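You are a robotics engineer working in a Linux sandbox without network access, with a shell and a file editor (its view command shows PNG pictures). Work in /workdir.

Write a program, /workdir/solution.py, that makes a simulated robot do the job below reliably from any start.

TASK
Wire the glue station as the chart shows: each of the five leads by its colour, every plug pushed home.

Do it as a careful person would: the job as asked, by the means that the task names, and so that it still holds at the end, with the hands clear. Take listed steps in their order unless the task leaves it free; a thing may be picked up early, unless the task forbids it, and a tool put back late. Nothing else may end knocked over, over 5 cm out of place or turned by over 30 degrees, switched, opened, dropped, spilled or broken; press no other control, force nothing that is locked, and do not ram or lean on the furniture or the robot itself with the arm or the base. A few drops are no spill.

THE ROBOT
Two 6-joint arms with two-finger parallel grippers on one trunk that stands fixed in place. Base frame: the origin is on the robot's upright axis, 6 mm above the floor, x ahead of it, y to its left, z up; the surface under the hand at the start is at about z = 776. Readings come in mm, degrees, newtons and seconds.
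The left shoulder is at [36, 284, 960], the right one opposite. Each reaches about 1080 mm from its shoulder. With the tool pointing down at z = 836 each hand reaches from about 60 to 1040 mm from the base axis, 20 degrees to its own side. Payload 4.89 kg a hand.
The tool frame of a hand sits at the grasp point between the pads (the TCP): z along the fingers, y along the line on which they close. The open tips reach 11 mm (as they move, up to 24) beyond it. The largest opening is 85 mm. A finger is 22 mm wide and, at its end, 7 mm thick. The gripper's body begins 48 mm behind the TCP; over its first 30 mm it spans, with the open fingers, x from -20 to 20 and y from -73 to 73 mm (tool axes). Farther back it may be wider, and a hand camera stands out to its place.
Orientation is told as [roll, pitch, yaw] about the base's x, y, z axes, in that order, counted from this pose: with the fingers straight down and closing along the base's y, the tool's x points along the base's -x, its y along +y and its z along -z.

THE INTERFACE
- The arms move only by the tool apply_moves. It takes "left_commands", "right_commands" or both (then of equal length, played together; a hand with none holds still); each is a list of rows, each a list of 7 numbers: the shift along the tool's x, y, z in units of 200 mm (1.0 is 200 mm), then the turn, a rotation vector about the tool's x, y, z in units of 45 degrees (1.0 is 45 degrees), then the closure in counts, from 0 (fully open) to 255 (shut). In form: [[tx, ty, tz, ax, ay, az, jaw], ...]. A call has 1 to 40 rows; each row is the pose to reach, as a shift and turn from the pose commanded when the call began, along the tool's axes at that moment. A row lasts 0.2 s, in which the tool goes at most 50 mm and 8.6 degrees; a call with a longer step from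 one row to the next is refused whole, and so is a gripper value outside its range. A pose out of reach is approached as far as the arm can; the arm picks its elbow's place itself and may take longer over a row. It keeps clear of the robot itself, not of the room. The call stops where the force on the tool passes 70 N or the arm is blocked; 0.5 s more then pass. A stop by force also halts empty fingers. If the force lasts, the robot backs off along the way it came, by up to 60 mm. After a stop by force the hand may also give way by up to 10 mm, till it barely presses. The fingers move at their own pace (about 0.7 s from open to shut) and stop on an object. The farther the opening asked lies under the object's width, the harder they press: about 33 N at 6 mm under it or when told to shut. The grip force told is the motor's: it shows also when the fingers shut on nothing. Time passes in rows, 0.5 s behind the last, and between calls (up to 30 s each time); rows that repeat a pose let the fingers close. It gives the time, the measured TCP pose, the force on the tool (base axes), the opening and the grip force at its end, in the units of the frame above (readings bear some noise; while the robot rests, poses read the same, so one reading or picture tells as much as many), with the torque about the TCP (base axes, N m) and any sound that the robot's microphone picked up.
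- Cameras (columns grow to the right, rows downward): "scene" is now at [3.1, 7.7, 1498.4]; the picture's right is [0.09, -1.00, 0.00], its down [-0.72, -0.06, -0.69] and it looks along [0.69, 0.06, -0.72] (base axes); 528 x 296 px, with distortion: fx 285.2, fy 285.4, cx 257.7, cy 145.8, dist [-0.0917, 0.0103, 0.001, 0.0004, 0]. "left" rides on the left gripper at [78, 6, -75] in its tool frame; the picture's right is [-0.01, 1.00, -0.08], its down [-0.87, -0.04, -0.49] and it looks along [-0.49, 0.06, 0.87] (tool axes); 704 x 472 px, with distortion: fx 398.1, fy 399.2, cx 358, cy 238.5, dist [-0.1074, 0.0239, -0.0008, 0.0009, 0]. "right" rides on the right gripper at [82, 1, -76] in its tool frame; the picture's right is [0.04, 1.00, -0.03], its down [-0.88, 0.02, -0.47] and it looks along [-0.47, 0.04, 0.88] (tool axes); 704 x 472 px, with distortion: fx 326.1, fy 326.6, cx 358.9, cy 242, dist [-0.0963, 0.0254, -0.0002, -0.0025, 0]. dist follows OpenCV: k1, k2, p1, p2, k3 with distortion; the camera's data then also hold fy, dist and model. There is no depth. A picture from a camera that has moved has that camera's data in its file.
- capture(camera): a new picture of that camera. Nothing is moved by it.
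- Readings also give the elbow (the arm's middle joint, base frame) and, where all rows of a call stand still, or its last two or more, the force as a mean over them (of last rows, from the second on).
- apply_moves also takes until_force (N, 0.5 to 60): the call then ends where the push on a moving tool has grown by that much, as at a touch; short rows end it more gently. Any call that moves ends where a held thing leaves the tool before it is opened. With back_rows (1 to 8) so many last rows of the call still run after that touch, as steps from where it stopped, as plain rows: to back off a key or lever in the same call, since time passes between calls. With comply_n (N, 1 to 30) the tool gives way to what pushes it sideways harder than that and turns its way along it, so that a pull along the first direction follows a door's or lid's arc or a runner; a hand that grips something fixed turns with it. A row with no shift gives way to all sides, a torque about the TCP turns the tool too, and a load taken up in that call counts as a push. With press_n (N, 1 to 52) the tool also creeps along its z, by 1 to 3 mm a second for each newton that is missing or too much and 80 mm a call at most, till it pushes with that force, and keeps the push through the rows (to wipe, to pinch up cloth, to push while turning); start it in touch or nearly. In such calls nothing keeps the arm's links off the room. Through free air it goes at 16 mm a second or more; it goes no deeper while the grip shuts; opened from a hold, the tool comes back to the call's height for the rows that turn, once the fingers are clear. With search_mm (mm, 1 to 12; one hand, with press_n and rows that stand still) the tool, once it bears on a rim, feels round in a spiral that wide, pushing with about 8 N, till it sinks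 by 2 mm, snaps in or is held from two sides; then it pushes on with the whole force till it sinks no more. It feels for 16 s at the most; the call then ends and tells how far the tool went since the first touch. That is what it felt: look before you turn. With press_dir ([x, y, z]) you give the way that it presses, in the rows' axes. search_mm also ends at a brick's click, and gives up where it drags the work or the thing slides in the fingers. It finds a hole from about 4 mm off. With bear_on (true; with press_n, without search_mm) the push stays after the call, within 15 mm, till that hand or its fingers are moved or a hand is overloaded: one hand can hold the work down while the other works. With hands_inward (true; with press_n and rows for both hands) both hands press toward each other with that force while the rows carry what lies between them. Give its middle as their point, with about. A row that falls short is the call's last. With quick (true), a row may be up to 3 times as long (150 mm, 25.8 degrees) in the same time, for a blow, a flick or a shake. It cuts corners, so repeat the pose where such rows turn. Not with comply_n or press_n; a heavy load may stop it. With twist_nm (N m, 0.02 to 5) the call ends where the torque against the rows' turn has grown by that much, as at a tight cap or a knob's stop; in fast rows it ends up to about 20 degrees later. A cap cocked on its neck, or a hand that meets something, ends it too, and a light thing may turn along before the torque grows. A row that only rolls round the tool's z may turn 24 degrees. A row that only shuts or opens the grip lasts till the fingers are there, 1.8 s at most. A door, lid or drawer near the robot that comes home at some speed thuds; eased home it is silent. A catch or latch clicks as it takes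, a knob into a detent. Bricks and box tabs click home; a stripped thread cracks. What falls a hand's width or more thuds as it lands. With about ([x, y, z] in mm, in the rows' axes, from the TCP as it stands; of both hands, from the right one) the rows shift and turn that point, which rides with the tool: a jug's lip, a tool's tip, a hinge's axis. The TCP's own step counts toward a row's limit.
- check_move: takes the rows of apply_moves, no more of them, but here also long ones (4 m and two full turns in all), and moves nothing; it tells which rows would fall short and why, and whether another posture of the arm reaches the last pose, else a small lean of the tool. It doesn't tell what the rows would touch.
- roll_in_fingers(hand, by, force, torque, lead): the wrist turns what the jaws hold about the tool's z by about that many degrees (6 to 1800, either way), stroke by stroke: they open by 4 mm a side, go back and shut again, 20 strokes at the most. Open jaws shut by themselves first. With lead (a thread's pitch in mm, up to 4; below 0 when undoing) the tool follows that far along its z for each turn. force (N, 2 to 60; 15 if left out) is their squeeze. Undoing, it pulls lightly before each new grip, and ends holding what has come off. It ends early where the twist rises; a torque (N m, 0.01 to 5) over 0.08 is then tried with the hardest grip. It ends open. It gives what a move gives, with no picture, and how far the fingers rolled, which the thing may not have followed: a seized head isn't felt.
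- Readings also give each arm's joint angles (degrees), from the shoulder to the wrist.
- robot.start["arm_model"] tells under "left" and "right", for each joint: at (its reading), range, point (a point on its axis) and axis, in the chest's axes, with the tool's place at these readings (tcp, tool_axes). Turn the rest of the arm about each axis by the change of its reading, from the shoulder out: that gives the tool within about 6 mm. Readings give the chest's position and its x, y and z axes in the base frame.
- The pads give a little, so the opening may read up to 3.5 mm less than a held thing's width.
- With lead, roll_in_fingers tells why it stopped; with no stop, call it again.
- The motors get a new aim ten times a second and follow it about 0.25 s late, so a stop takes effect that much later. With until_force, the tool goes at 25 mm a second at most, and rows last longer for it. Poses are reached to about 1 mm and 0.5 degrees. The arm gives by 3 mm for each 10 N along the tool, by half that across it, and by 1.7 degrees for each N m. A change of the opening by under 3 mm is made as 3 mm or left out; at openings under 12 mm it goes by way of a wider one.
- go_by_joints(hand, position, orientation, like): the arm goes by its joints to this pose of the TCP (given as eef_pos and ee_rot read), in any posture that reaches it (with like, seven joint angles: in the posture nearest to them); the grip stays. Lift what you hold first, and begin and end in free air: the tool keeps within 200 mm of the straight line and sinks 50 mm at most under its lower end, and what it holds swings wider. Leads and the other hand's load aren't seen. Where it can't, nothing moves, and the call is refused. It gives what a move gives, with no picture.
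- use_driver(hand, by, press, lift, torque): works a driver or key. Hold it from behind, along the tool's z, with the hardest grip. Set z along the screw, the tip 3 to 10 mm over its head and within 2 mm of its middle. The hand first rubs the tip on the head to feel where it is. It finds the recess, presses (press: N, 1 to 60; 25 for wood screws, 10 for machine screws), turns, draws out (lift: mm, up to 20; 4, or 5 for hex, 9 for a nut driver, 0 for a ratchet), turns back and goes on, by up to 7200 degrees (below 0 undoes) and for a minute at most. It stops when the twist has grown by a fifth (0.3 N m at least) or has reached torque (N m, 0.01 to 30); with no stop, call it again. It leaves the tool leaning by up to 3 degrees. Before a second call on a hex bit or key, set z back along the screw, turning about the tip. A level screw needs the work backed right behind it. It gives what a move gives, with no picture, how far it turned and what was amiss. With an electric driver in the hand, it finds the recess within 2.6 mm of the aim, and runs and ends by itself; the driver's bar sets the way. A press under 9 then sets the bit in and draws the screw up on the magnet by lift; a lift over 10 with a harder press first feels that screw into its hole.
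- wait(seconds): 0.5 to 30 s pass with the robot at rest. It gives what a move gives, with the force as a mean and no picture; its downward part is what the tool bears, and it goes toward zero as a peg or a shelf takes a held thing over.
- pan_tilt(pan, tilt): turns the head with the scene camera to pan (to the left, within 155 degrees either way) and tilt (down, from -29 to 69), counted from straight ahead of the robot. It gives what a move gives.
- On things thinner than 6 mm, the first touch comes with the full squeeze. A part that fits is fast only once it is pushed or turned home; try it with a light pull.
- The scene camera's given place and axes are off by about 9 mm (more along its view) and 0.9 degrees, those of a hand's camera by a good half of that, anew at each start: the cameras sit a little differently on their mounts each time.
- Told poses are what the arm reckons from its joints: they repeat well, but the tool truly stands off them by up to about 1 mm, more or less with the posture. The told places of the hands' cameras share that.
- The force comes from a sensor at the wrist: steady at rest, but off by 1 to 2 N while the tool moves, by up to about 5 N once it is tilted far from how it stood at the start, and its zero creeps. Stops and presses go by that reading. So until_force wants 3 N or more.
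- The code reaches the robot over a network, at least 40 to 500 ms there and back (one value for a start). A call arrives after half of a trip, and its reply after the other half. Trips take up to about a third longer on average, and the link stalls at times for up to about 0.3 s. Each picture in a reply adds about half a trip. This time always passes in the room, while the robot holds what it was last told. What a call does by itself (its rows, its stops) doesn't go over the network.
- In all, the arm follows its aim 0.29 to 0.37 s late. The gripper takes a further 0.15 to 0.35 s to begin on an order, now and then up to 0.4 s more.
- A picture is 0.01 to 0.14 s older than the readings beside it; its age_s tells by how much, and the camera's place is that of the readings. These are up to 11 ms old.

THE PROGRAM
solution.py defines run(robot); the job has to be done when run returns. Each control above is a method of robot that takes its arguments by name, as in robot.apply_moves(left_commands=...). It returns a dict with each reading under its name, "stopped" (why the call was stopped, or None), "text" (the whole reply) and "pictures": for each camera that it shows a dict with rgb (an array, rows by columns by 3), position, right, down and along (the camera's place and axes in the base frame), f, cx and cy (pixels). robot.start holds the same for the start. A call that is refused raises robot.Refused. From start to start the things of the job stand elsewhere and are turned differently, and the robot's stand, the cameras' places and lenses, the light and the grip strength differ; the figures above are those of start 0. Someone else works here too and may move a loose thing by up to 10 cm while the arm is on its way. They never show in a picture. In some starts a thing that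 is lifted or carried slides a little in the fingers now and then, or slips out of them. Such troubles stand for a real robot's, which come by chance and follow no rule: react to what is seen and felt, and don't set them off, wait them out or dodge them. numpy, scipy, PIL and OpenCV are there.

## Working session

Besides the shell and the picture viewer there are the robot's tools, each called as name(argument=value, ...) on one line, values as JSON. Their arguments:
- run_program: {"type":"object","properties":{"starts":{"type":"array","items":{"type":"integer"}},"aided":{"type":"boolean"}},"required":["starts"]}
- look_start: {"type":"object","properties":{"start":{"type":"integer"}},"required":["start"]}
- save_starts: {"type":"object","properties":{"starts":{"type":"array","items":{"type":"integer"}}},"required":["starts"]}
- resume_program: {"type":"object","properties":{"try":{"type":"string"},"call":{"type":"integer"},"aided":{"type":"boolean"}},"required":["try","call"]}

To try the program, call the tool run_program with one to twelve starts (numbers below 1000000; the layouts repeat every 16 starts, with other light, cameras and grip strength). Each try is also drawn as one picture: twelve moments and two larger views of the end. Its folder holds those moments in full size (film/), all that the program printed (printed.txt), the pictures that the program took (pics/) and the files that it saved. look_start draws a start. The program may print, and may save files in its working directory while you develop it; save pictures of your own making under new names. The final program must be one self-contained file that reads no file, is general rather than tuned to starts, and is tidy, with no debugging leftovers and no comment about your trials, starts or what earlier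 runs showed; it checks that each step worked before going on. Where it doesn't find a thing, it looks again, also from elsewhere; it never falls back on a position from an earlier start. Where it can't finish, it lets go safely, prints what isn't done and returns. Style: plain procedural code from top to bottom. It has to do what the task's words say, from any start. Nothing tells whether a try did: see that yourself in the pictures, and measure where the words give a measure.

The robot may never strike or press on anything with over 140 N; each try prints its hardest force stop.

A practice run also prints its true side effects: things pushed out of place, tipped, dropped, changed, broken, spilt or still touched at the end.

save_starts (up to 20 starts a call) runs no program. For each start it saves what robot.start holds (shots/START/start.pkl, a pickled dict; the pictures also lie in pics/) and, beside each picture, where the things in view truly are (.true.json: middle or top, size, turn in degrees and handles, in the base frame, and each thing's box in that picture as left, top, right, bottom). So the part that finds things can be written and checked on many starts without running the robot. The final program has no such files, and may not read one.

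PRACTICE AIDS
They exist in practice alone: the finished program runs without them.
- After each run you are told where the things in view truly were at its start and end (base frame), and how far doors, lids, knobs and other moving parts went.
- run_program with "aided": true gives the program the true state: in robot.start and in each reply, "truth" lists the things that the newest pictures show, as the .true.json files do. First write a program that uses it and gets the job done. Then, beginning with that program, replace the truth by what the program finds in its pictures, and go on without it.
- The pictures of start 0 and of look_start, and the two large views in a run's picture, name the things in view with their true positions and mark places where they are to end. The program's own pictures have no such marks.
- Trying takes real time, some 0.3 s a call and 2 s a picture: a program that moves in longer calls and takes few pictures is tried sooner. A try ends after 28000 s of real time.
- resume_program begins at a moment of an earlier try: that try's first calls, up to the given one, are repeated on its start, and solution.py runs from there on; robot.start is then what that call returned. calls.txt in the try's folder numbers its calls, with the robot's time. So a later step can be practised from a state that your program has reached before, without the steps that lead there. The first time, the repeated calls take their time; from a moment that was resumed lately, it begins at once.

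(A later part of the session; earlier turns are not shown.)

```bash
cd /workdir && cat build.sh && wc -l src/* && ls
```

```text
#!/bin/bash
# build.sh final | dev | dev main.py     (lines ending in "# DEV" are dropped in final)
cd /workdir
cat src/[a-y]_*.py > lib.py
if [ "$1" = final ]; then cat lib.py src/z_run.py | grep -v '# DEV$' > solution.py
else cat lib.py ${2:-src/z_run.py} dev/wrap.py > solution.py; fi
cat src/z_run.py >> lib.py; echo 'def dbg(*a): print(*a)' >> lib.py
python -c "import solution" && wc -l solution.py
   64 src/a_head.py
   89 src/b_geom.py
   71 src/c_arm.py
   91 src/d_move.py
  154 src/e_sockets.py
  219 src/f_plugs.py
  127 src/g_survey.py
  206 src/h_grip.py
  329 src/i_work.py
   17 src/y_job.py
  143 src/z_run.py
 1510 total
build.sh
dev
dt.py
e1.py
e2.py
e3.py
e4.py
e5.py
ed.py
gv.py
held.py
lib.py
lie.py
lie2.py
mkres.py
mont.py
ov.py
ov2.py
pics
pushes.py
runs
shots
showlog.py
shp.py
solution.py
src
start0
summ.py
t_crop.py
t_det.py
t_det2.py
t_det3.py
t_det4.py
t_home.py
t_loop.py
t_plan.py
t_tmp.py
t_unc.py
v
zm.py
```

```bash
cd /workdir && cat src/a_head.py src/b_geom.py src/c_arm.py src/d_move.py
```

```text
"""Wires the glue station.

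The hand cameras find the sockets and are calibrated on them. Each plug is then taken from
the table with the hand leaning back and pushed into its socket until it snaps home. A plug
that lies awkwardly is first laid down on a free spot.

Lengths are in mm and angles in degrees. A pose is (TCP position, yaw, tilt): yaw is the
heading of the side away from the camera, tilt how far the fingers lean towards that heading.
"""
import itertools

import cv2
import numpy as np
from scipy import ndimage
from scipy.optimize import least_squares
from scipy.spatial.transform import Rotation

UP = np.array([0.0, 0.0, 1.0])
TOOL_DOWN = np.diag([-1.0, 1.0, -1.0])
SIDE = {"left": 1, "right": -1}
OTHER = {"left": "right", "right": "left"}
WIDE = 85.0
SOCKET_HEIGHT = 41.0
PLUG_RADIUS = 6.3

# To either side of the timer the bench goes on for at least this many times its free depth.
BENCH_SHAPE = 1.68

# A carried lead that pulls with this many newtons has caught on something.
SNAG = 8.0

# For plugging in, the hand leans by this much and the plug's body ends this far ahead of the TCP.
WORK_TILT = 30.0
WORK_FRONT = 26.0

# For a hard push the TCP stands this high above the socket; the later ones are for a plug that sits aslant.
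BOOT_DROPS = (14.7, 12.5, 16.5)

# The glue timer's sockets from left to right, and the devices on either side of it.
TIMER = ["COUNT", "POWER", "TABLE", "LAMP", "VALVE"]
DEVICES = {"left": ["power supply", "toy counter"], "right": ["glue valve", "turntable", "curing lamp"]}
DEVICE_TINT = {"power supply": (0.33, 0.33, 0.34), "toy counter": (0.50, 0.41, 0.09),
               "glue valve": (0.62, 0.18, 0.20), "turntable": (0.17, 0.29, 0.54),
               "curing lamp": (0.22, 0.52, 0.26)}

# The station's wiring chart: each lead's left and right socket.
WIRING = {"yellow": ("toy counter", "COUNT"), "blue": ("TABLE", "turntable"), "green": ("LAMP", "curing lamp"),
          "red": ("VALVE", "glue valve"), "black": ("power supply", "POWER")}

# Plugged in at both ends, this lead would lie on those to the left. So its second end waits aside till last.
LAST_LEAD = "yellow"
ASIDE = "aside"

# A plug can be taken this far from the boot of the lead's other plug before the cable is taut.
LEASH = 470.0

# Places from which to look over the bench: before the row, along it, yaw, tilt and distance.
OVERVIEWS = [(170, 0, 0, 5, 500), (150, 240, 0, 0, 450), (230, 100, -15, 10, 480), (60, 40, -25, 0, 400),
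             (140, 360, 10, 5, 420)]

# The leads' colours (hue, its spread, least saturation) and the lengths of their pins.
HUES = {"red": (-5, 27, 0.34), "yellow": (48, 26, 0.33), "green": (130, 48, 0.21), "blue": (222, 38, 0.28)}
PINS = {"black": 9.5, "yellow": 14.0, "red": 30.0, "blue": 30.0, "green": 9.5}


# ---------------------------------------------------------------- geometry

def heading(yaw):
    yaw = np.radians(yaw)
    return np.stack([np.cos(yaw), np.sin(yaw), 0 * yaw], -1)


def yaw_of(vector):
    return float(np.degrees(np.arctan2(vector[1], vector[0])))


def wrap(angle):
    return (angle + 180) % 360 - 180


def length(vector):
    return np.linalg.norm(vector, axis=-1)


def at_height(point, z):
    return np.array([point[0], point[1], z], float)


def tool_axes(yaw, tilt):
    return Rotation.from_euler("ZY", [yaw, -tilt], degrees=True).as_matrix() @ TOOL_DOWN


def make_view(picture, mount=np.zeros(6)):
    """A picture with its camera; mount is a shift and a turn that correct the camera's place."""
    view = {"rgb": np.asarray(picture["rgb"], np.float32),
            "place": np.array(picture["position"], float),
            "axes": np.array([picture["right"], picture["down"], picture["along"]], float).T,
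            "lens": np.array([[picture["f"], 0, picture["cx"]],
                              [0, picture.get("fy", picture["f"]), picture["cy"]], [0, 0, 1]]),
            "dist": np.array(picture.get("dist", np.zeros(5)), float)}
    view["grey"] = view["rgb"].mean(2)
    return remounted(view, mount)


def remounted(view, mount):
    turn = Rotation.from_rotvec(mount[3:], degrees=True).as_matrix()
    return dict(view, place=view["place"] + view["axes"] @ mount[:3], axes=view["axes"] @ turn)


def project(view, points):
    local = (points - view["place"]) @ view["axes"]
    depth = np.maximum(local[..., 2], 1.0)
    x, y = local[..., 0] / depth, local[..., 1] / depth
    k1, k2, p1, p2, k3 = view["dist"]
    r = np.minimum(x * x + y * y, 3.0)
    gain = 1 + r * (k1 + r * (k2 + r * k3))
    bent = np.stack([x * gain + 2 * p1 * x * y + p2 * (r + 2 * x * x),
                     y * gain + 2 * p2 * x * y + p1 * (r + 2 * y * y)], -1)
    return bent * np.diag(view["lens"])[:2] + view["lens"][:2, 2]


def rays(view, pixels):
    flat = cv2.undistortPoints(np.array(pixels, float).reshape(-1, 1, 2), view["lens"], view["dist"])
    return np.c_[flat.reshape(-1, 2), np.ones(len(flat))] @ view["axes"].T


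def sample(image, pixels):
    pixels = pixels.astype(np.float32)
    return cv2.remap(image, pixels[..., 0], pixels[..., 1], cv2.INTER_LINEAR,
                     borderMode=cv2.BORDER_REPLICATE)


def in_sight(view, points):
    """Which points lie in the picture, and not behind the open fingers."""
    pixels = project(view, points)
    seen = ((pixels > 1) & (pixels < np.array(view["grey"].shape[::-1]) - 2)).all(-1)
    tcp, axes = view["tool"]
    camera = (view["place"] - tcp) @ axes
    ray = (points - view["place"]) @ axes
    for x in (13, -13):
        hit = camera + ray * ((x - camera[0]) / np.minimum(ray[..., :1], -1e-6))
        y, z = abs(hit[..., 1]), hit[..., 2]
        seen &= (z > 14) | ((z > -30) & ((y < 37) | (y > 66 - z / 3)))
    return seen


def triangulate(places, directions):
    """The point nearest to all the lines, and its largest distance from one of them."""
    directions = np.array(directions) / length(np.array(directions))[:, None]
    across = np.eye(3) - directions[:, :, None] * directions[:, None, :]
    point = np.linalg.lstsq(across.sum(0), np.einsum("nij,nj->i", across, places), rcond=None)[0]
    return point, length(np.cross(point - np.array(places), directions)).max()


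# ---------------------------------------------------------------- what the arms can reach

def arm_chain(arm, angles):
    """The joints' points and axes and the tool's place and axes at these joint angles."""
    turns = Rotation.from_rotvec(arm["axis"] * (angles - arm["at"])[:, None], degrees=True).as_matrix()
    turn, shift, points, axes = np.eye(3), np.zeros(3), [], []
    for point, axis, own in zip(arm["point"], arm["axis"], turns):
        points.append(turn @ point + shift)
        axes.append(turn @ axis)
        turn, shift = turn @ own, shift + turn @ (point - own @ point)
    return np.array(points), np.array(axes), turn @ arm["tcp"] + shift, turn @ arm["tool_axes"].T


def arm_points(job, hand, pose):
    """Where the joints stand at this pose; None if the arm cannot take it with some reserve."""
    position, yaw, tilt = pose
    arm = job["arms"][hand]
    chest, goal = np.array(job["now"]["chest position"]), tool_axes(yaw, tilt)
    angles = arm["at"].copy()
    angles[-1] += (yaw - yaw_of(-arm["tool_axes"][0])) * arm["axis"][-1, 2]
    for _ in range(16):
        points, axes, tcp, tool = arm_chain(arm, angles)
        miss = np.r_[(position - chest - tcp) / 400, Rotation.from_matrix(goal @ tool.T).as_rotvec()]
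        if length(miss) < 0.002:
            free = np.minimum(angles - arm["range"][:, 0], arm["range"][:, 1] - angles)
            fine = (free >= [5, 5, -1, 12, 5, 5, 7]).all() and 25 < abs(angles[5]) < 155
            return points + chest if fine else None
        jacobian = np.c_[np.cross(axes, tcp - points) / 400, axes].T
        step = np.degrees(jacobian.T @ np.linalg.solve(jacobian @ jacobian.T + 1e-4 * np.eye(6), miss))
        angles += step * min(1, 25 / abs(step).max())
    return None


def hand_outline(pose, opening):
    """Points on the outside of the fingers, the gripper's body and the camera."""
    half = opening / 2
    slabs = [(-11, 11, half + 7, 24), (-8, 8, half + 14, 18), (-14, 14, half + 24, -25),
             (-19, 19, min(half + 38, 73), -45), (-19, 19, min(half + 52, 73), -65),
             (-58, 40, 25, -70), (-45, 45, 45, -100), (62, 102, 24, -62), (-45, 45, 45, -240)]
    local = [(x, side * y, z) for *ends, y, z in slabs for x in ends for side in (-1, 1)]
    return pose[0] + np.array(local) @ tool_axes(*pose[1:]).T


def row_place(job, points):
    """How far the points lie before the devices' fronts, and to the left of the timer's middle."""
    offset = points - job["middle"]
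    return -offset @ heading(job["yaw"]), offset @ heading(job["yaw"] + 90)


def row_point(job, before, along, z):
    return at_height(job["middle"] - before * heading(job["yaw"]) + along * heading(job["yaw"] + 90), z)


def room_for(job, hand, pose, opening):
    """Whether the hand reaches this pose and stays clear of the devices and the bench's ends."""
    outline = hand_outline(pose, opening)
    if (row_clearance(job, outline) < 3).any():
        return False
    points = arm_points(job, hand, pose)
    if points is None:
        return False
    return bool(abs(row_place(job, np.r_[outline, points[4:]])[1]).max() < BENCH_SHAPE * job.get("edge", 340) + 70)


def row_clearance(job, points):
    """How far the points stand in front of the devices, or above the low ones."""
    before, along = row_place(job, points)
    above = points[..., 2] - job["middle"][2] - np.where(along < -140, 240, 65)
    return np.minimum(np.maximum(before, above), before + 90)


# ---------------------------------------------------------------- moving

def call(job, control, **arguments):
    """Uses one of the robot's controls and keeps its readings."""
    reply = getattr(job["robot"], control)(**arguments)
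    job["now"].update(reply)
    job["sounds"].append(str(reply.get("heard", "")))
    return reply


def tool_now(job, hand):
    turn = Rotation.from_euler("xyz", job["now"][hand + "_ee_rot"], degrees=True)
    return np.array(job["now"][hand + "_eef_pos"], float), turn.as_matrix() @ TOOL_DOWN


def pose_now(job, hand):
    position, axes = tool_now(job, hand)
    yaw = job["aim"][hand][1] + wrap(yaw_of(axes[:, 1]) - 90 - job["aim"][hand][1])
    return position, yaw, float(np.degrees(np.arcsin(axes[:, 2] @ heading(yaw))))


def shifted(pose, shift):
    return (pose[0] + shift, *pose[1:])


def move(job, hand, poses, opening=None, step=45.0, rest=0, **options):
    """Goes through the poses in straight lines, by step mm a row; tells why it stopped short."""
    if opening is not None:
        job["jaw"][hand] = float(np.interp(opening, [0, 13.2, 52.4, 85], [255, 215, 100, 0]))
    track = [np.hstack(job["aim"][hand])]
    for pose in poses:
        change = np.hstack(pose) - track[-1]
        count = int(max(length(change[:3]) / step, length(change[3:]) / 8)) + 1
        track += list(np.linspace(track[-1], np.hstack(pose), count + 1)[1:])
    track += [track[-1]] * rest
    for first in range(0, len(track) - 1, 40):
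        origin, axes = track[first][:3], tool_axes(*track[first][3:])
        axes = Rotation.from_rotvec(job["lean"][hand] * heading(track[first][3])).as_matrix() @ axes
        rows = [np.r_[(point[:3] - origin) @ axes / 200,
                      Rotation.from_matrix(axes.T @ tool_axes(*point[3:])).as_rotvec(degrees=True) / 45,
                      job["jaw"][hand]].tolist() for point in track[first + 1:first + 41]]
        stopped = call(job, "apply_moves", **{hand + "_commands": rows}, **options)["stopped"]
        job["lean"][hand] = 0.0
        if stopped:
            break
    # Rows count from the commanded pose. After a stop that is about the measured one.
    job["aim"][hand] = (track[-1][:3], *track[-1][3:])
    trust = 1.0 if stopped else 0.4
    aim = track[-1] + trust * (np.hstack(pose_now(job, hand)) - track[-1])
    job["aim"][hand] = (aim[:3], *aim[3:])
    job["lean"][hand] = trust * np.arcsin(tool_now(job, hand)[1][2, 1])
    return stopped


def look(job, hand):
    view = make_view(call(job, "capture", camera=hand)["pictures"][hand], job["mount"][hand])
    view["tool"] = tool_now(job, hand)
    return view


def looking_pose(job, hand, target, yaw, tilt, distance):
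    """The pose from which the camera sees the target this far away, clear of the fingers."""
    place = job["camera"][hand]
    sight = np.array([11, 0, 85]) - place
    return target - tool_axes(yaw, tilt) @ (place + sight * distance / length(sight)), yaw, tilt


def outward_yaw(job, hand, point):
    return yaw_of(point - job["arms"][hand]["point"][0])


def park(job, hand):
    """Raises the open hand and draws it back to its own side."""
    rest = (np.array([380.0, SIDE[hand] * 340, 1120]), SIDE[hand] * -30.0, 12.0)
    now = job["aim"][hand]
    if length(now[0] - rest[0]) > 10:
        move(job, hand, [shifted(now, UP * np.clip(rest[0][2] - now[0][2] - 200, 0, 100)), rest], WIDE)


def travel(job, hand, pose, opening):
    """Takes the empty hand to a pose, over everything on the bench and with the other hand away."""
    park(job, OTHER[hand])
    safe = job["middle"][2] + 85
    ends = [shifted(end, -tool_axes(*end[1:])[:, 2] * max(safe - end[0][2], 0)) for end in (job["aim"][hand], pose)]
    way = [hand_outline((point[:3], *point[3:]), opening) for point in np.linspace(*map(np.hstack, ends), 12)]
    lack = -row_clearance(job, np.array(way[1:-1])).min()
    if lack > 0:
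        ends[1:1] = [shifted(end, -(lack + 10) * heading(job["yaw"])) for end in ends]
    return move(job, hand, ends + [pose], opening, rest=1)
```

```bash
cd /workdir && cat src/e_sockets.py src/f_plugs.py
```

```text
# ---------------------------------------------------------------- seeing the sockets

def five_spots(view, z):
    """Five dark spots in an evenly spaced row, left to right, as points at the height z."""
    grey = np.log(view["grey"] + 15)
    strength = np.zeros_like(grey)
    for size in (2.2, 3.0, 4.2, 6.0, 8.5):
        dy, dx = np.gradient(cv2.GaussianBlur(grey, (0, 0), size))
        (dyy, dxy), dxx = np.gradient(dy), np.gradient(dx, axis=1)
        strength = np.maximum(strength, size ** 2 * ((dxx + dyy) / 2 - np.hypot((dxx - dyy) / 2, dxy)))
    rows, columns = np.nonzero((strength == ndimage.maximum_filter(strength, 9)) & (strength > 0.07))
    order = np.argsort(-strength[rows, columns])[:80]
    if len(order) < 5:
        return None
    weight = strength[rows, columns][order]
    direction = rays(view, np.c_[columns, rows][order])
    spots = view["place"] + direction * (z - view["place"][2]) / np.minimum(direction[:, 2:], -1e-3)
    angle = np.linspace(0, 2 * np.pi, 16, endpoint=False)
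    around = spots[:, None] + 15 * np.c_[0 * angle, np.cos(angle), np.sin(angle)]
    smooth = cv2.GaussianBlur(grey, (0, 0), 1.0)
    contrast = np.sort(sample(smooth, project(view, around)), 1)[:, 2] - smooth[rows, columns][order]
    weight = np.clip(contrast, 0, weight)
    best, found = 0.05, None
    for first, last in itertools.permutations(spots, 2):
        span = first - last
        if 110 < span[1] < 260 and abs(span[0]) < 0.7 * span[1]:
            gaps = length(np.linspace(first, last, 5)[:, None] - spots)
            chosen = gaps.argmin(1)
            score = weight[chosen].min() * (1 - (gaps.min(1).max() / (0.025 * length(span))) ** 2)
            if score > best:
                best, found = score, spots[chosen]
    return found


def timer_from(sightings):
    """The timer's sockets from the three sightings that agree best, or None."""
    best, found = 28.0, None
    for three in itertools.combinations(sightings, 3):
        places, spots = (np.array(part) for part in zip(*three))
        fits = [triangulate(places, spots[:, number] - places) for number in range(5)]
        points = np.array([point for point, _ in fits])
        error = max(miss for _, miss in fits) + np.ptp(points[:, 2])
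        if error < best and np.ptp(places[:, 1]) > 300 and 130 < length(points[0] - points[4]) < 230:
            best, found = error, points
    return found


def ring_scores(view, middle, yaw, width, height):
    """Points of an upright face around middle, how much each looks like a socket, and its radius."""
    u, z = np.meshgrid(np.arange(-width - 11, width + 11.1, 0.5), np.arange(-height - 11, height + 11.1, 0.5))
    points = middle + u[..., None] * heading(yaw + 90) + z[..., None] * UP
    face = cv2.GaussianBlur(np.log(sample(view["grey"], project(view, points)) + 10), (0, 0), 0.8)
    dz, du = np.gradient(face)
    unit = in_sight(view, points) / (np.hypot(du, dz) + 0.02)
    x, y = np.meshgrid(np.arange(-11, 11.1, 0.5), np.arange(-11, 11.1, 0.5))
    reach, radii, scores = np.hypot(x, y) + 1e-6, np.arange(6.5, 10.1, 0.5), []
    for radius in radii:
        ring = np.exp(-((reach - radius) / 0.4) ** 2)
        scores.append(sum(cv2.matchTemplate(np.float32(slope * unit), np.float32(ring * way / reach / ring.sum()),
                                            cv2.TM_CCORR) for slope, way in ((du, x), (dz, y))))
    return points[22:-22, 22:-22], np.max(scores, 0), radii[np.argmax(scores, 0)]


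def socket_pixel(view, guess, yaw):
    """The pixel of the socket's middle near guess, fitted to its rim; None if it does not show."""
    sight = guess - view["place"]
    if length(sight) > 420 or sight @ heading(yaw) < 0.4 * length(sight):
        return None
    angle = np.linspace(0, 2 * np.pi, 64, endpoint=False)
    spokes = np.outer(np.cos(angle), heading(yaw + 90)) + np.outer(np.sin(angle), UP)
    if not in_sight(view, guess + 12 * spokes).all():
        return None
    points, scores, radii = ring_scores(view, guess, yaw, 10, 10)
    best = np.unravel_index(scores.argmax(), scores.shape)
    if scores[best] < 0.65:
        return None
    middle, radius = points[best], radii[best]
    shape = np.c_[np.cos(angle), np.sin(angle), np.ones(64), np.cos(2 * angle), np.sin(2 * angle)]
    for _ in range(2):
        reach = radius + np.arange(-1.3, 1.31, 0.1)
        profile = sample(view["grey"], project(view, middle + spokes[:, None] * reach[:, None]))
        rise = np.maximum(np.gradient(cv2.GaussianBlur(profile, (7, 1), 1.5), axis=1), 1e-3) ** 3
        rim, weight = rise @ reach / rise.sum(1), np.ones(64)
        for _ in range(5):
            fit = np.linalg.lstsq(shape * weight[:, None], rim * weight, rcond=None)[0]
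            weight = 1 / (1 + ((rim - shape @ fit) / 0.2) ** 2)
        middle, radius = middle + fit[0] * spokes[0] + fit[1] * UP, fit[2]
    return project(view, middle)


def adjust(views, marks, sockets):
    """Fits the camera's mount and the sockets to the marks: (view number, socket, pixel)."""
    names = [name for name in sockets if sum(mark[1] == name for mark in marks) > 1]

    def misfit(values):
        moved = [remounted(view, values[:6]) for view in views]
        places = dict(zip(names, values[6:].reshape(-1, 3)))
        errors = [(project(moved[number], places[name]) - pixel) / 0.5
                  for number, name, pixel in marks if name in places]
        return np.concatenate(errors + [values[:3] / 8, values[3:6] / 0.8])

    fit = least_squares(misfit, np.concatenate([np.zeros(6)] + [sockets[name] for name in names]))
    fit = least_squares(misfit, fit.x, loss="cauchy", f_scale=2)
    return fit.x[:6], dict(zip(names, fit.x[6:].reshape(-1, 3)))


def measure_sockets(views, mount, sockets, yaw):
    """Refines the mount and the sockets on the rims that show in the views."""
    for _ in range(2):
        marks = [(number, name, socket_pixel(remounted(view, mount), place, yaw))
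                 for number, view in enumerate(views) for name, place in sockets.items()]
        mount, sockets = adjust(views, [mark for mark in marks if mark[2] is not None], sockets)
    return mount, sockets


def rings(view, middle, yaw, width, height):
    """The sockets that a view shows on the upright faces around middle, left to right."""
    points, scores, _ = ring_scores(view, middle, yaw, width, height)
    peaks = points[(scores == ndimage.maximum_filter(scores, (161, 61))) & (scores > 0.68)]
    return peaks[np.argsort(-peaks[:, 1])]


def timer_rings(view, middle, yaw):
    """The five evenly spaced sockets near middle, or None."""
    found = rings(view, middle, yaw, 160, 40)
    for first in range(len(found) - 4):
        five = found[first:first + 5]
        if length(five - np.linspace(five[0], five[4], 5)).max() < 4:
            return five
    return None


def lone_sockets(views, middle, yaw):
    """Sockets that several views show on the faces around middle, each with its face's colour."""
    hits = [(view, point) for view in views for point in rings(view, middle, yaw, 250, 10)]
    found = []
    for _, point in hits:
        near = [(view, other) for view, other in hits if length(other - point) < 8]
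        if len(near) > 1 and all(length(place - point) > 50 for place, _ in found):
            beside = np.outer([-19, -16, -13, 13, 16, 19], heading(yaw + 90))[None]
            colours = [sample(view["rgb"], project(view, other + beside))[0] for view, other in near]
            found.append((np.median([other for _, other in near], 0), np.median(np.concatenate(colours), 0)))
    return found


def name_sockets(found, names):
    """Tells the lone sockets apart by the colours of their devices."""
    def unlikeness(order):
        return sum(length(colour / colour.sum() - DEVICE_TINT[name]) for name, (_, colour) in zip(names, order))

    order = min(itertools.permutations(found, len(names)), key=unlikeness, default=())
    return {name: place for name, (place, _) in zip(names, order)}

# ---------------------------------------------------------------- seeing the leads


def ramp(value, low, high):
    return np.clip((value - low) / (high - low), 0, 1)


def lead_hues(rgb):
    """How much each pixel of a white-balanced map has each lead's hue."""
    hue, saturation, value = cv2.split(cv2.cvtColor(rgb, cv2.COLOR_RGB2HSV))
    saturation = saturation * value / (value + 0.15)
    return {colour: ramp(saturation, 0.7 * least, 1.3 * least) * (abs(wrap(hue - tone)) < spread)
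            for colour, (tone, spread, least) in HUES.items()}


def lead_colours(rgb):
    """How much each pixel of a white-balanced map shows each lead."""
    layers, value = lead_hues(rgb), rgb.max(2)
    ground = ndimage.grey_closing(cv2.blur(value, (3, 3)), 37) + 0.01
    layers["black"] = ramp(value / ground, 0.62, 0.45) * (1 - sum(layers.values())) * (ground > 0.5)
    shows = {}
    for colour, layer in layers.items():
        # Gaps are bridged where another cable crosses, or where a black plug's top face shines.
        cover = ndimage.maximum_filter(sum(layers[other] for other in HUES if other != colour), 3)
        cover = np.maximum(cover, ramp(value / ground, 0.85, 0.7) * (colour == "black"))
        bridged = cv2.morphologyEx(layer, cv2.MORPH_CLOSE, cv2.getStructuringElement(cv2.MORPH_ELLIPSE, (13, 13)))
        narrow = ndimage.grey_opening(cv2.blur(layer, (9, 9)), 37) < 0.5
        shows[colour] = np.maximum(layer, np.minimum(bridged, cover)) * narrow
    return shows


def top_view(job, views, middle, half):
    """A level map around middle, a pixel a mm, with the leads' colours. Later views fill the first one's gaps."""
    y, x = np.mgrid[-half[1]:half[1] + 1, -half[0]:half[0] + 1]
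    points = middle + np.stack([x, y, 0 * x], -1)
    before, along = row_place(job, points)
    seen, rgb = in_sight(views[0], points), sample(views[0]["rgb"], project(views[0], points))
    for view in views[1:]:
        gaps = in_sight(view, points) & ~ndimage.minimum_filter(seen, 15)
        rgb[gaps] = sample(view["rgb"], project(view, points))[gaps]
        seen |= gaps
    rgb = cv2.GaussianBlur(rgb, (0, 0), 0.6)
    bench = rgb[seen & (before > 10) & (before < job["edge"])]
    if len(bench):
        rgb = rgb / np.median(bench[bench.sum(1) >= np.median(bench.sum(1))] + 1, 0)
    inside = seen & (before > -70) & (before < job["edge"]) & (abs(along) < BENCH_SHAPE * job["edge"])
    shows = {colour: np.float32(layer * inside) for colour, layer in lead_colours(rgb).items()}
    return {"points": points, "seen": np.float32(seen), "shows": shows, "value": rgb.max(2),
            "eye": views[0]["place"], "rgb": rgb}


def bench_edge(job, view):
    """How far before the devices the bench ends."""
    before, along = np.mgrid[240:460, -250:251:10]
    points = (row_point(job, 0, 0, job["middle"][2] - SOCKET_HEIGHT)
              - before[..., None] * heading(job["yaw"]) + along[..., None] * heading(job["yaw"] + 90))
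    brightness = np.median(sample(view["grey"], project(view, points)), 1)
    drop = 1 - brightness[4:] / (brightness[:-4] + 1)
    return float(before[np.argmax(drop > 0.5 * drop.max()) + 3, 0])


def map_values(top, layer, points):
    pixels = (points - top["points"][0, 0])[..., :2]
    return ndimage.map_coordinates(layer, [pixels[..., 1], pixels[..., 0]], order=1)


def plug_likeness(top, colour, middles, yaw, size=0.93):
    """How much the map looks like plug bodies with these middles that point this way."""
    slant = ((middles - top["eye"]) / (top["eye"] - middles)[:, 2:])[:, None]
    aside = heading(yaw + 90) * np.hypot(1, slant @ heading(yaw + 90))[..., None]
    bulge = heading(yaw) * 4 * abs(slant @ heading(yaw))[..., None]

    def part(lengths, widths, shift=0):
        s, t = (np.reshape(grid, (-1, 1)) for grid in np.meshgrid(lengths, widths))
        return map_values(top, top["shows"][colour], middles[:, None] + size * s * heading(yaw) + t * aside + shift)

    body = part([-12, -8, -4, 0, 4, 8, 12], [-5, -3, 3, 5]).mean(1)
    flanks = part([-12, -6, 0, 6, 12], [-9, -7.5, 7.5, 9]).mean(1)
    front = part([15, 17, 19], [-4, 0, 4], bulge).mean(1)
    neck = part([-18, -21], [-1.5, 1.5]).mean(1) - part([-17, -20], [-6, 6], -bulge).mean(1)
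    behind, ahead = (np.min([part([s], np.arange(-w, w + 1)).max(1) for s, w in cuts], 0)
                     for cuts in (((-24, 3), (-28, 7), (-32, 10)), ((20, 6), (25, 7), (30, 9), (36, 11))))
    return body - 0.45 * flanks - 0.4 * front + 0.2 * neck + 0.2 * ramp(behind, 0, 0.6) - 0.22 * ramp(ahead, 0.1, 0.6)


def true_yaw(top, middle, yaw):
    """The heading near yaw along which the body's faces and edges run."""
    s, t = np.mgrid[-10:10.1:1, -10:10.1:0.5][..., None]
    ways = yaw + np.arange(-12, 12.1, 1)
    patches = [np.log(map_values(top, top["value"], middle + s * heading(way) + t * heading(way + 90)) + 0.1)
               for way in ways]
    return wrap(ways[np.argmin([abs(patch - np.median(patch, 0)).mean() for patch in patches])])


def body_front(top, colour, middle, yaw):
    """Where the plug's body ends and its pin begins."""
    slant = (middle - top["eye"]) / (top["eye"] - middle)[2]
    s, t = np.mgrid[6:24:0.5, -4:4.1:2][..., None]
    strips = map_values(top, top["shows"][colour], middle + s * heading(yaw) + t * heading(yaw + 90))
    end = 6 + 0.5 * np.minimum.accumulate((strips > 0.4).sum(1) >= 4).sum()
    return middle + np.clip(end - 4 * max(slant @ heading(yaw), 0), 10, 18) * heading(yaw)


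def new_plug(colour, middle, yaw):
    return {"colour": colour, "middle": middle, "front": middle, "yaw": yaw, "score": 0.0,
            "pitch": 0.0, "raised": 0.0, "hanging": False}


def find_plugs(top, colour):
    """The plugs of one colour that lie wholly in a map, the clearest first."""
    thick = cv2.distanceTransform(np.uint8(cv2.blur(top["shows"][colour], (3, 3)) > 0.5), cv2.DIST_L2, 5) > 3.9
    thick &= ndimage.minimum_filter(top["seen"], 41, mode="constant") > 0
    middles = top["points"][::2, ::2][thick[::2, ::2]]
    yaws = np.arange(0, 360, 10.0)
    scores = np.array([plug_likeness(top, colour, middles, yaw) for yaw in yaws])
    plugs = []
    while scores.size and scores.max() > 0.7:
        way, place = np.unravel_index(scores.argmax(), scores.shape)
        near = middles[place] + np.mgrid[-2.5:2.6:0.5, -2.5:2.6:0.5, 0:1].reshape(3, -1).T
        ways = yaws[way] + np.arange(-14, 14.1, 2)
        fine = np.max([[plug_likeness(top, colour, near, yaw, size) for yaw in ways] for size in (0.85, 1)], 0)
        weight = np.exp((fine - fine.max()) / 0.015)
        middle = np.average(near, 0, weight.sum(0))
        yaw = true_yaw(top, middle, np.average(ways, 0, weight.sum(1)))
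        plugs.append(dict(new_plug(colour, middle, yaw), score=fine.max(), front=body_front(top, colour, middle, yaw)))
        offset = middles - middle
        scores[:, (abs(offset @ heading(yaw)) < 26) & (abs(offset @ heading(yaw + 90)) < 10)] = 0
    return sorted(plugs, key=lambda plug: -plug["score"])


def on_device(job, view, point):
    """Whether what the view shows at this point of the bench is a device's front, or a plug in it."""
    sight, ahead = (point - view["place"]) / length(point - view["place"]), heading(job["yaw"])
    before, _ = row_place(job, point)
    face = point + sight * before / max(sight @ ahead, 0.05)
    sockets = job["sockets"]["left"]
    return (before < 3 and any(length((face - socket)[:2]) < 40 for socket in sockets.values())
            or any(length(np.cross(sockets[name] - 15 * ahead - point, sight)) < 10 for name in job["done"]))


def scan(job, views, middle, half):
    """A map of the bench with the plugs that lie on it."""
    top = top_view(job, views, middle, half)
    top["plugs"] = [plug for colour in WIRING for plug in find_plugs(top, colour)
                    if not any(on_device(job, view, plug["middle"]) for view in views)]
    return top


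def same_plug(plugs, plug, within):
    """The one of the plugs that best matches this one, or None."""
    near = [other for other in plugs if other["colour"] == plug["colour"] and other["score"] > plug["score"] - 0.4
            and length(other["middle"] - plug["middle"]) < within]
    return max(near, key=lambda other: other["score"] - length(other["middle"] - plug["middle"]) / 30, default=None)


def follow_cable(top, plug):
    """Places 6 mm apart along the cable behind a plug, each with the heading back to the plug."""
    layer = cv2.GaussianBlur(top["shows"][plug["colour"]], (0, 0), 1.8)
    point, yaw, trail = plug["middle"] - 22 * heading(plug["yaw"]), plug["yaw"], []
    turns, reach = np.arange(-80, 81, 5), np.array([4, 8, 12, 16])[:, None, None]
    while len(trail) < 60:
        values = map_values(top, layer, point - reach * heading(yaw + turns)).mean(0)
        best = np.argmax(values - (turns / 140) ** 2)
        if values[best] < 0.17:
            break
        yaw = wrap(yaw + turns[best])
        point = point - 6 * heading(yaw)
        trail.append((point, yaw))
    return trail


def hanging_ends(job, top, colour):
    """Stand-ins for a plug, wherever the cable of this colour runs over the bench's edge."""
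    rim = np.array([row_point(job, job["edge"] - 14, along, top["points"][0, 0, 2]) for along in range(-560, 561)])
    labels, count = ndimage.label(map_values(top, top["shows"][colour], rim) > 0.5)
    outward = wrap(job["yaw"] + 180)
    ends = [dict(new_plug(colour, rim[labels == label + 1].mean(0) + 22 * heading(outward), outward), hanging=True)
            for label in range(count)]
    return [end for end in ends if len(follow_cable(top, end)) > 8]


def stroke(top, points, width):
    """A mask of the map that covers a line through the points."""
    pixels = np.int32(np.round((np.array(points) - top["points"][0, 0])[:, :2]))
    return cv2.polylines(np.zeros_like(top["seen"]), [pixels], False, 1.0, width)


def pin_line(plug):
    return [plug["front"], plug["front"] + PINS[plug["colour"]] * heading(plug["yaw"])]


def without_shadows(top):
    shaded = ndimage.maximum_filter(sum(top["shows"][colour] for colour in HUES), 9) > 0.5
    return dict(top["shows"], black=ramp(top["shows"]["black"], 0.5, 1) * ~shaded)


def leads_gone(job, top, view):
    """The colours of the leads that no longer lie where the map has them."""
    rows, columns = np.array(top["seen"].shape) // 2
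    now = top_view(job, [view], top["points"][rows, columns], (columns, rows))
    both = (ndimage.minimum_filter(now["seen"], 25) > 0) & (row_place(job, top["points"])[0] > 15)
    stays = {colour: ndimage.maximum_filter(now["shows"][colour], 25)[both & (top["shows"][colour] > 0.5)] > 0.3
             for colour in HUES}
    dbg("STAYS", {colour: (stay.size, int(stay.sum())) for colour, stay in stays.items()})  # DEV
    return {colour for colour, stay in stays.items() if stay.size > 900 and stay.mean() < 0.45}


def clutter(top, plug=None, places=60):
    """Where something lies on the bench, other than this plug and so many places along its cable."""
    layers = without_shadows(top)
    pins = [stroke(top, pin_line(other), 6) for other in top["plugs"] if other is not plug and other["score"] > 1]
    if plug:
        rear = plug["middle"] - 12 * heading(plug["yaw"])
        cable = stroke(top, [rear] + [point for point, _ in follow_cable(top, plug)[:places]], 10)
        layers[plug["colour"]] = layers[plug["colour"]] * (1 - cable) * (1 - stroke(top, [rear, plug["front"]], 17))
        layers["black"] = layers["black"] * (1 - stroke(top, [rear] + pin_line(plug), 22))
    return np.float32(np.clip(sum(list(layers.values()) + pins), 0, 1))
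```

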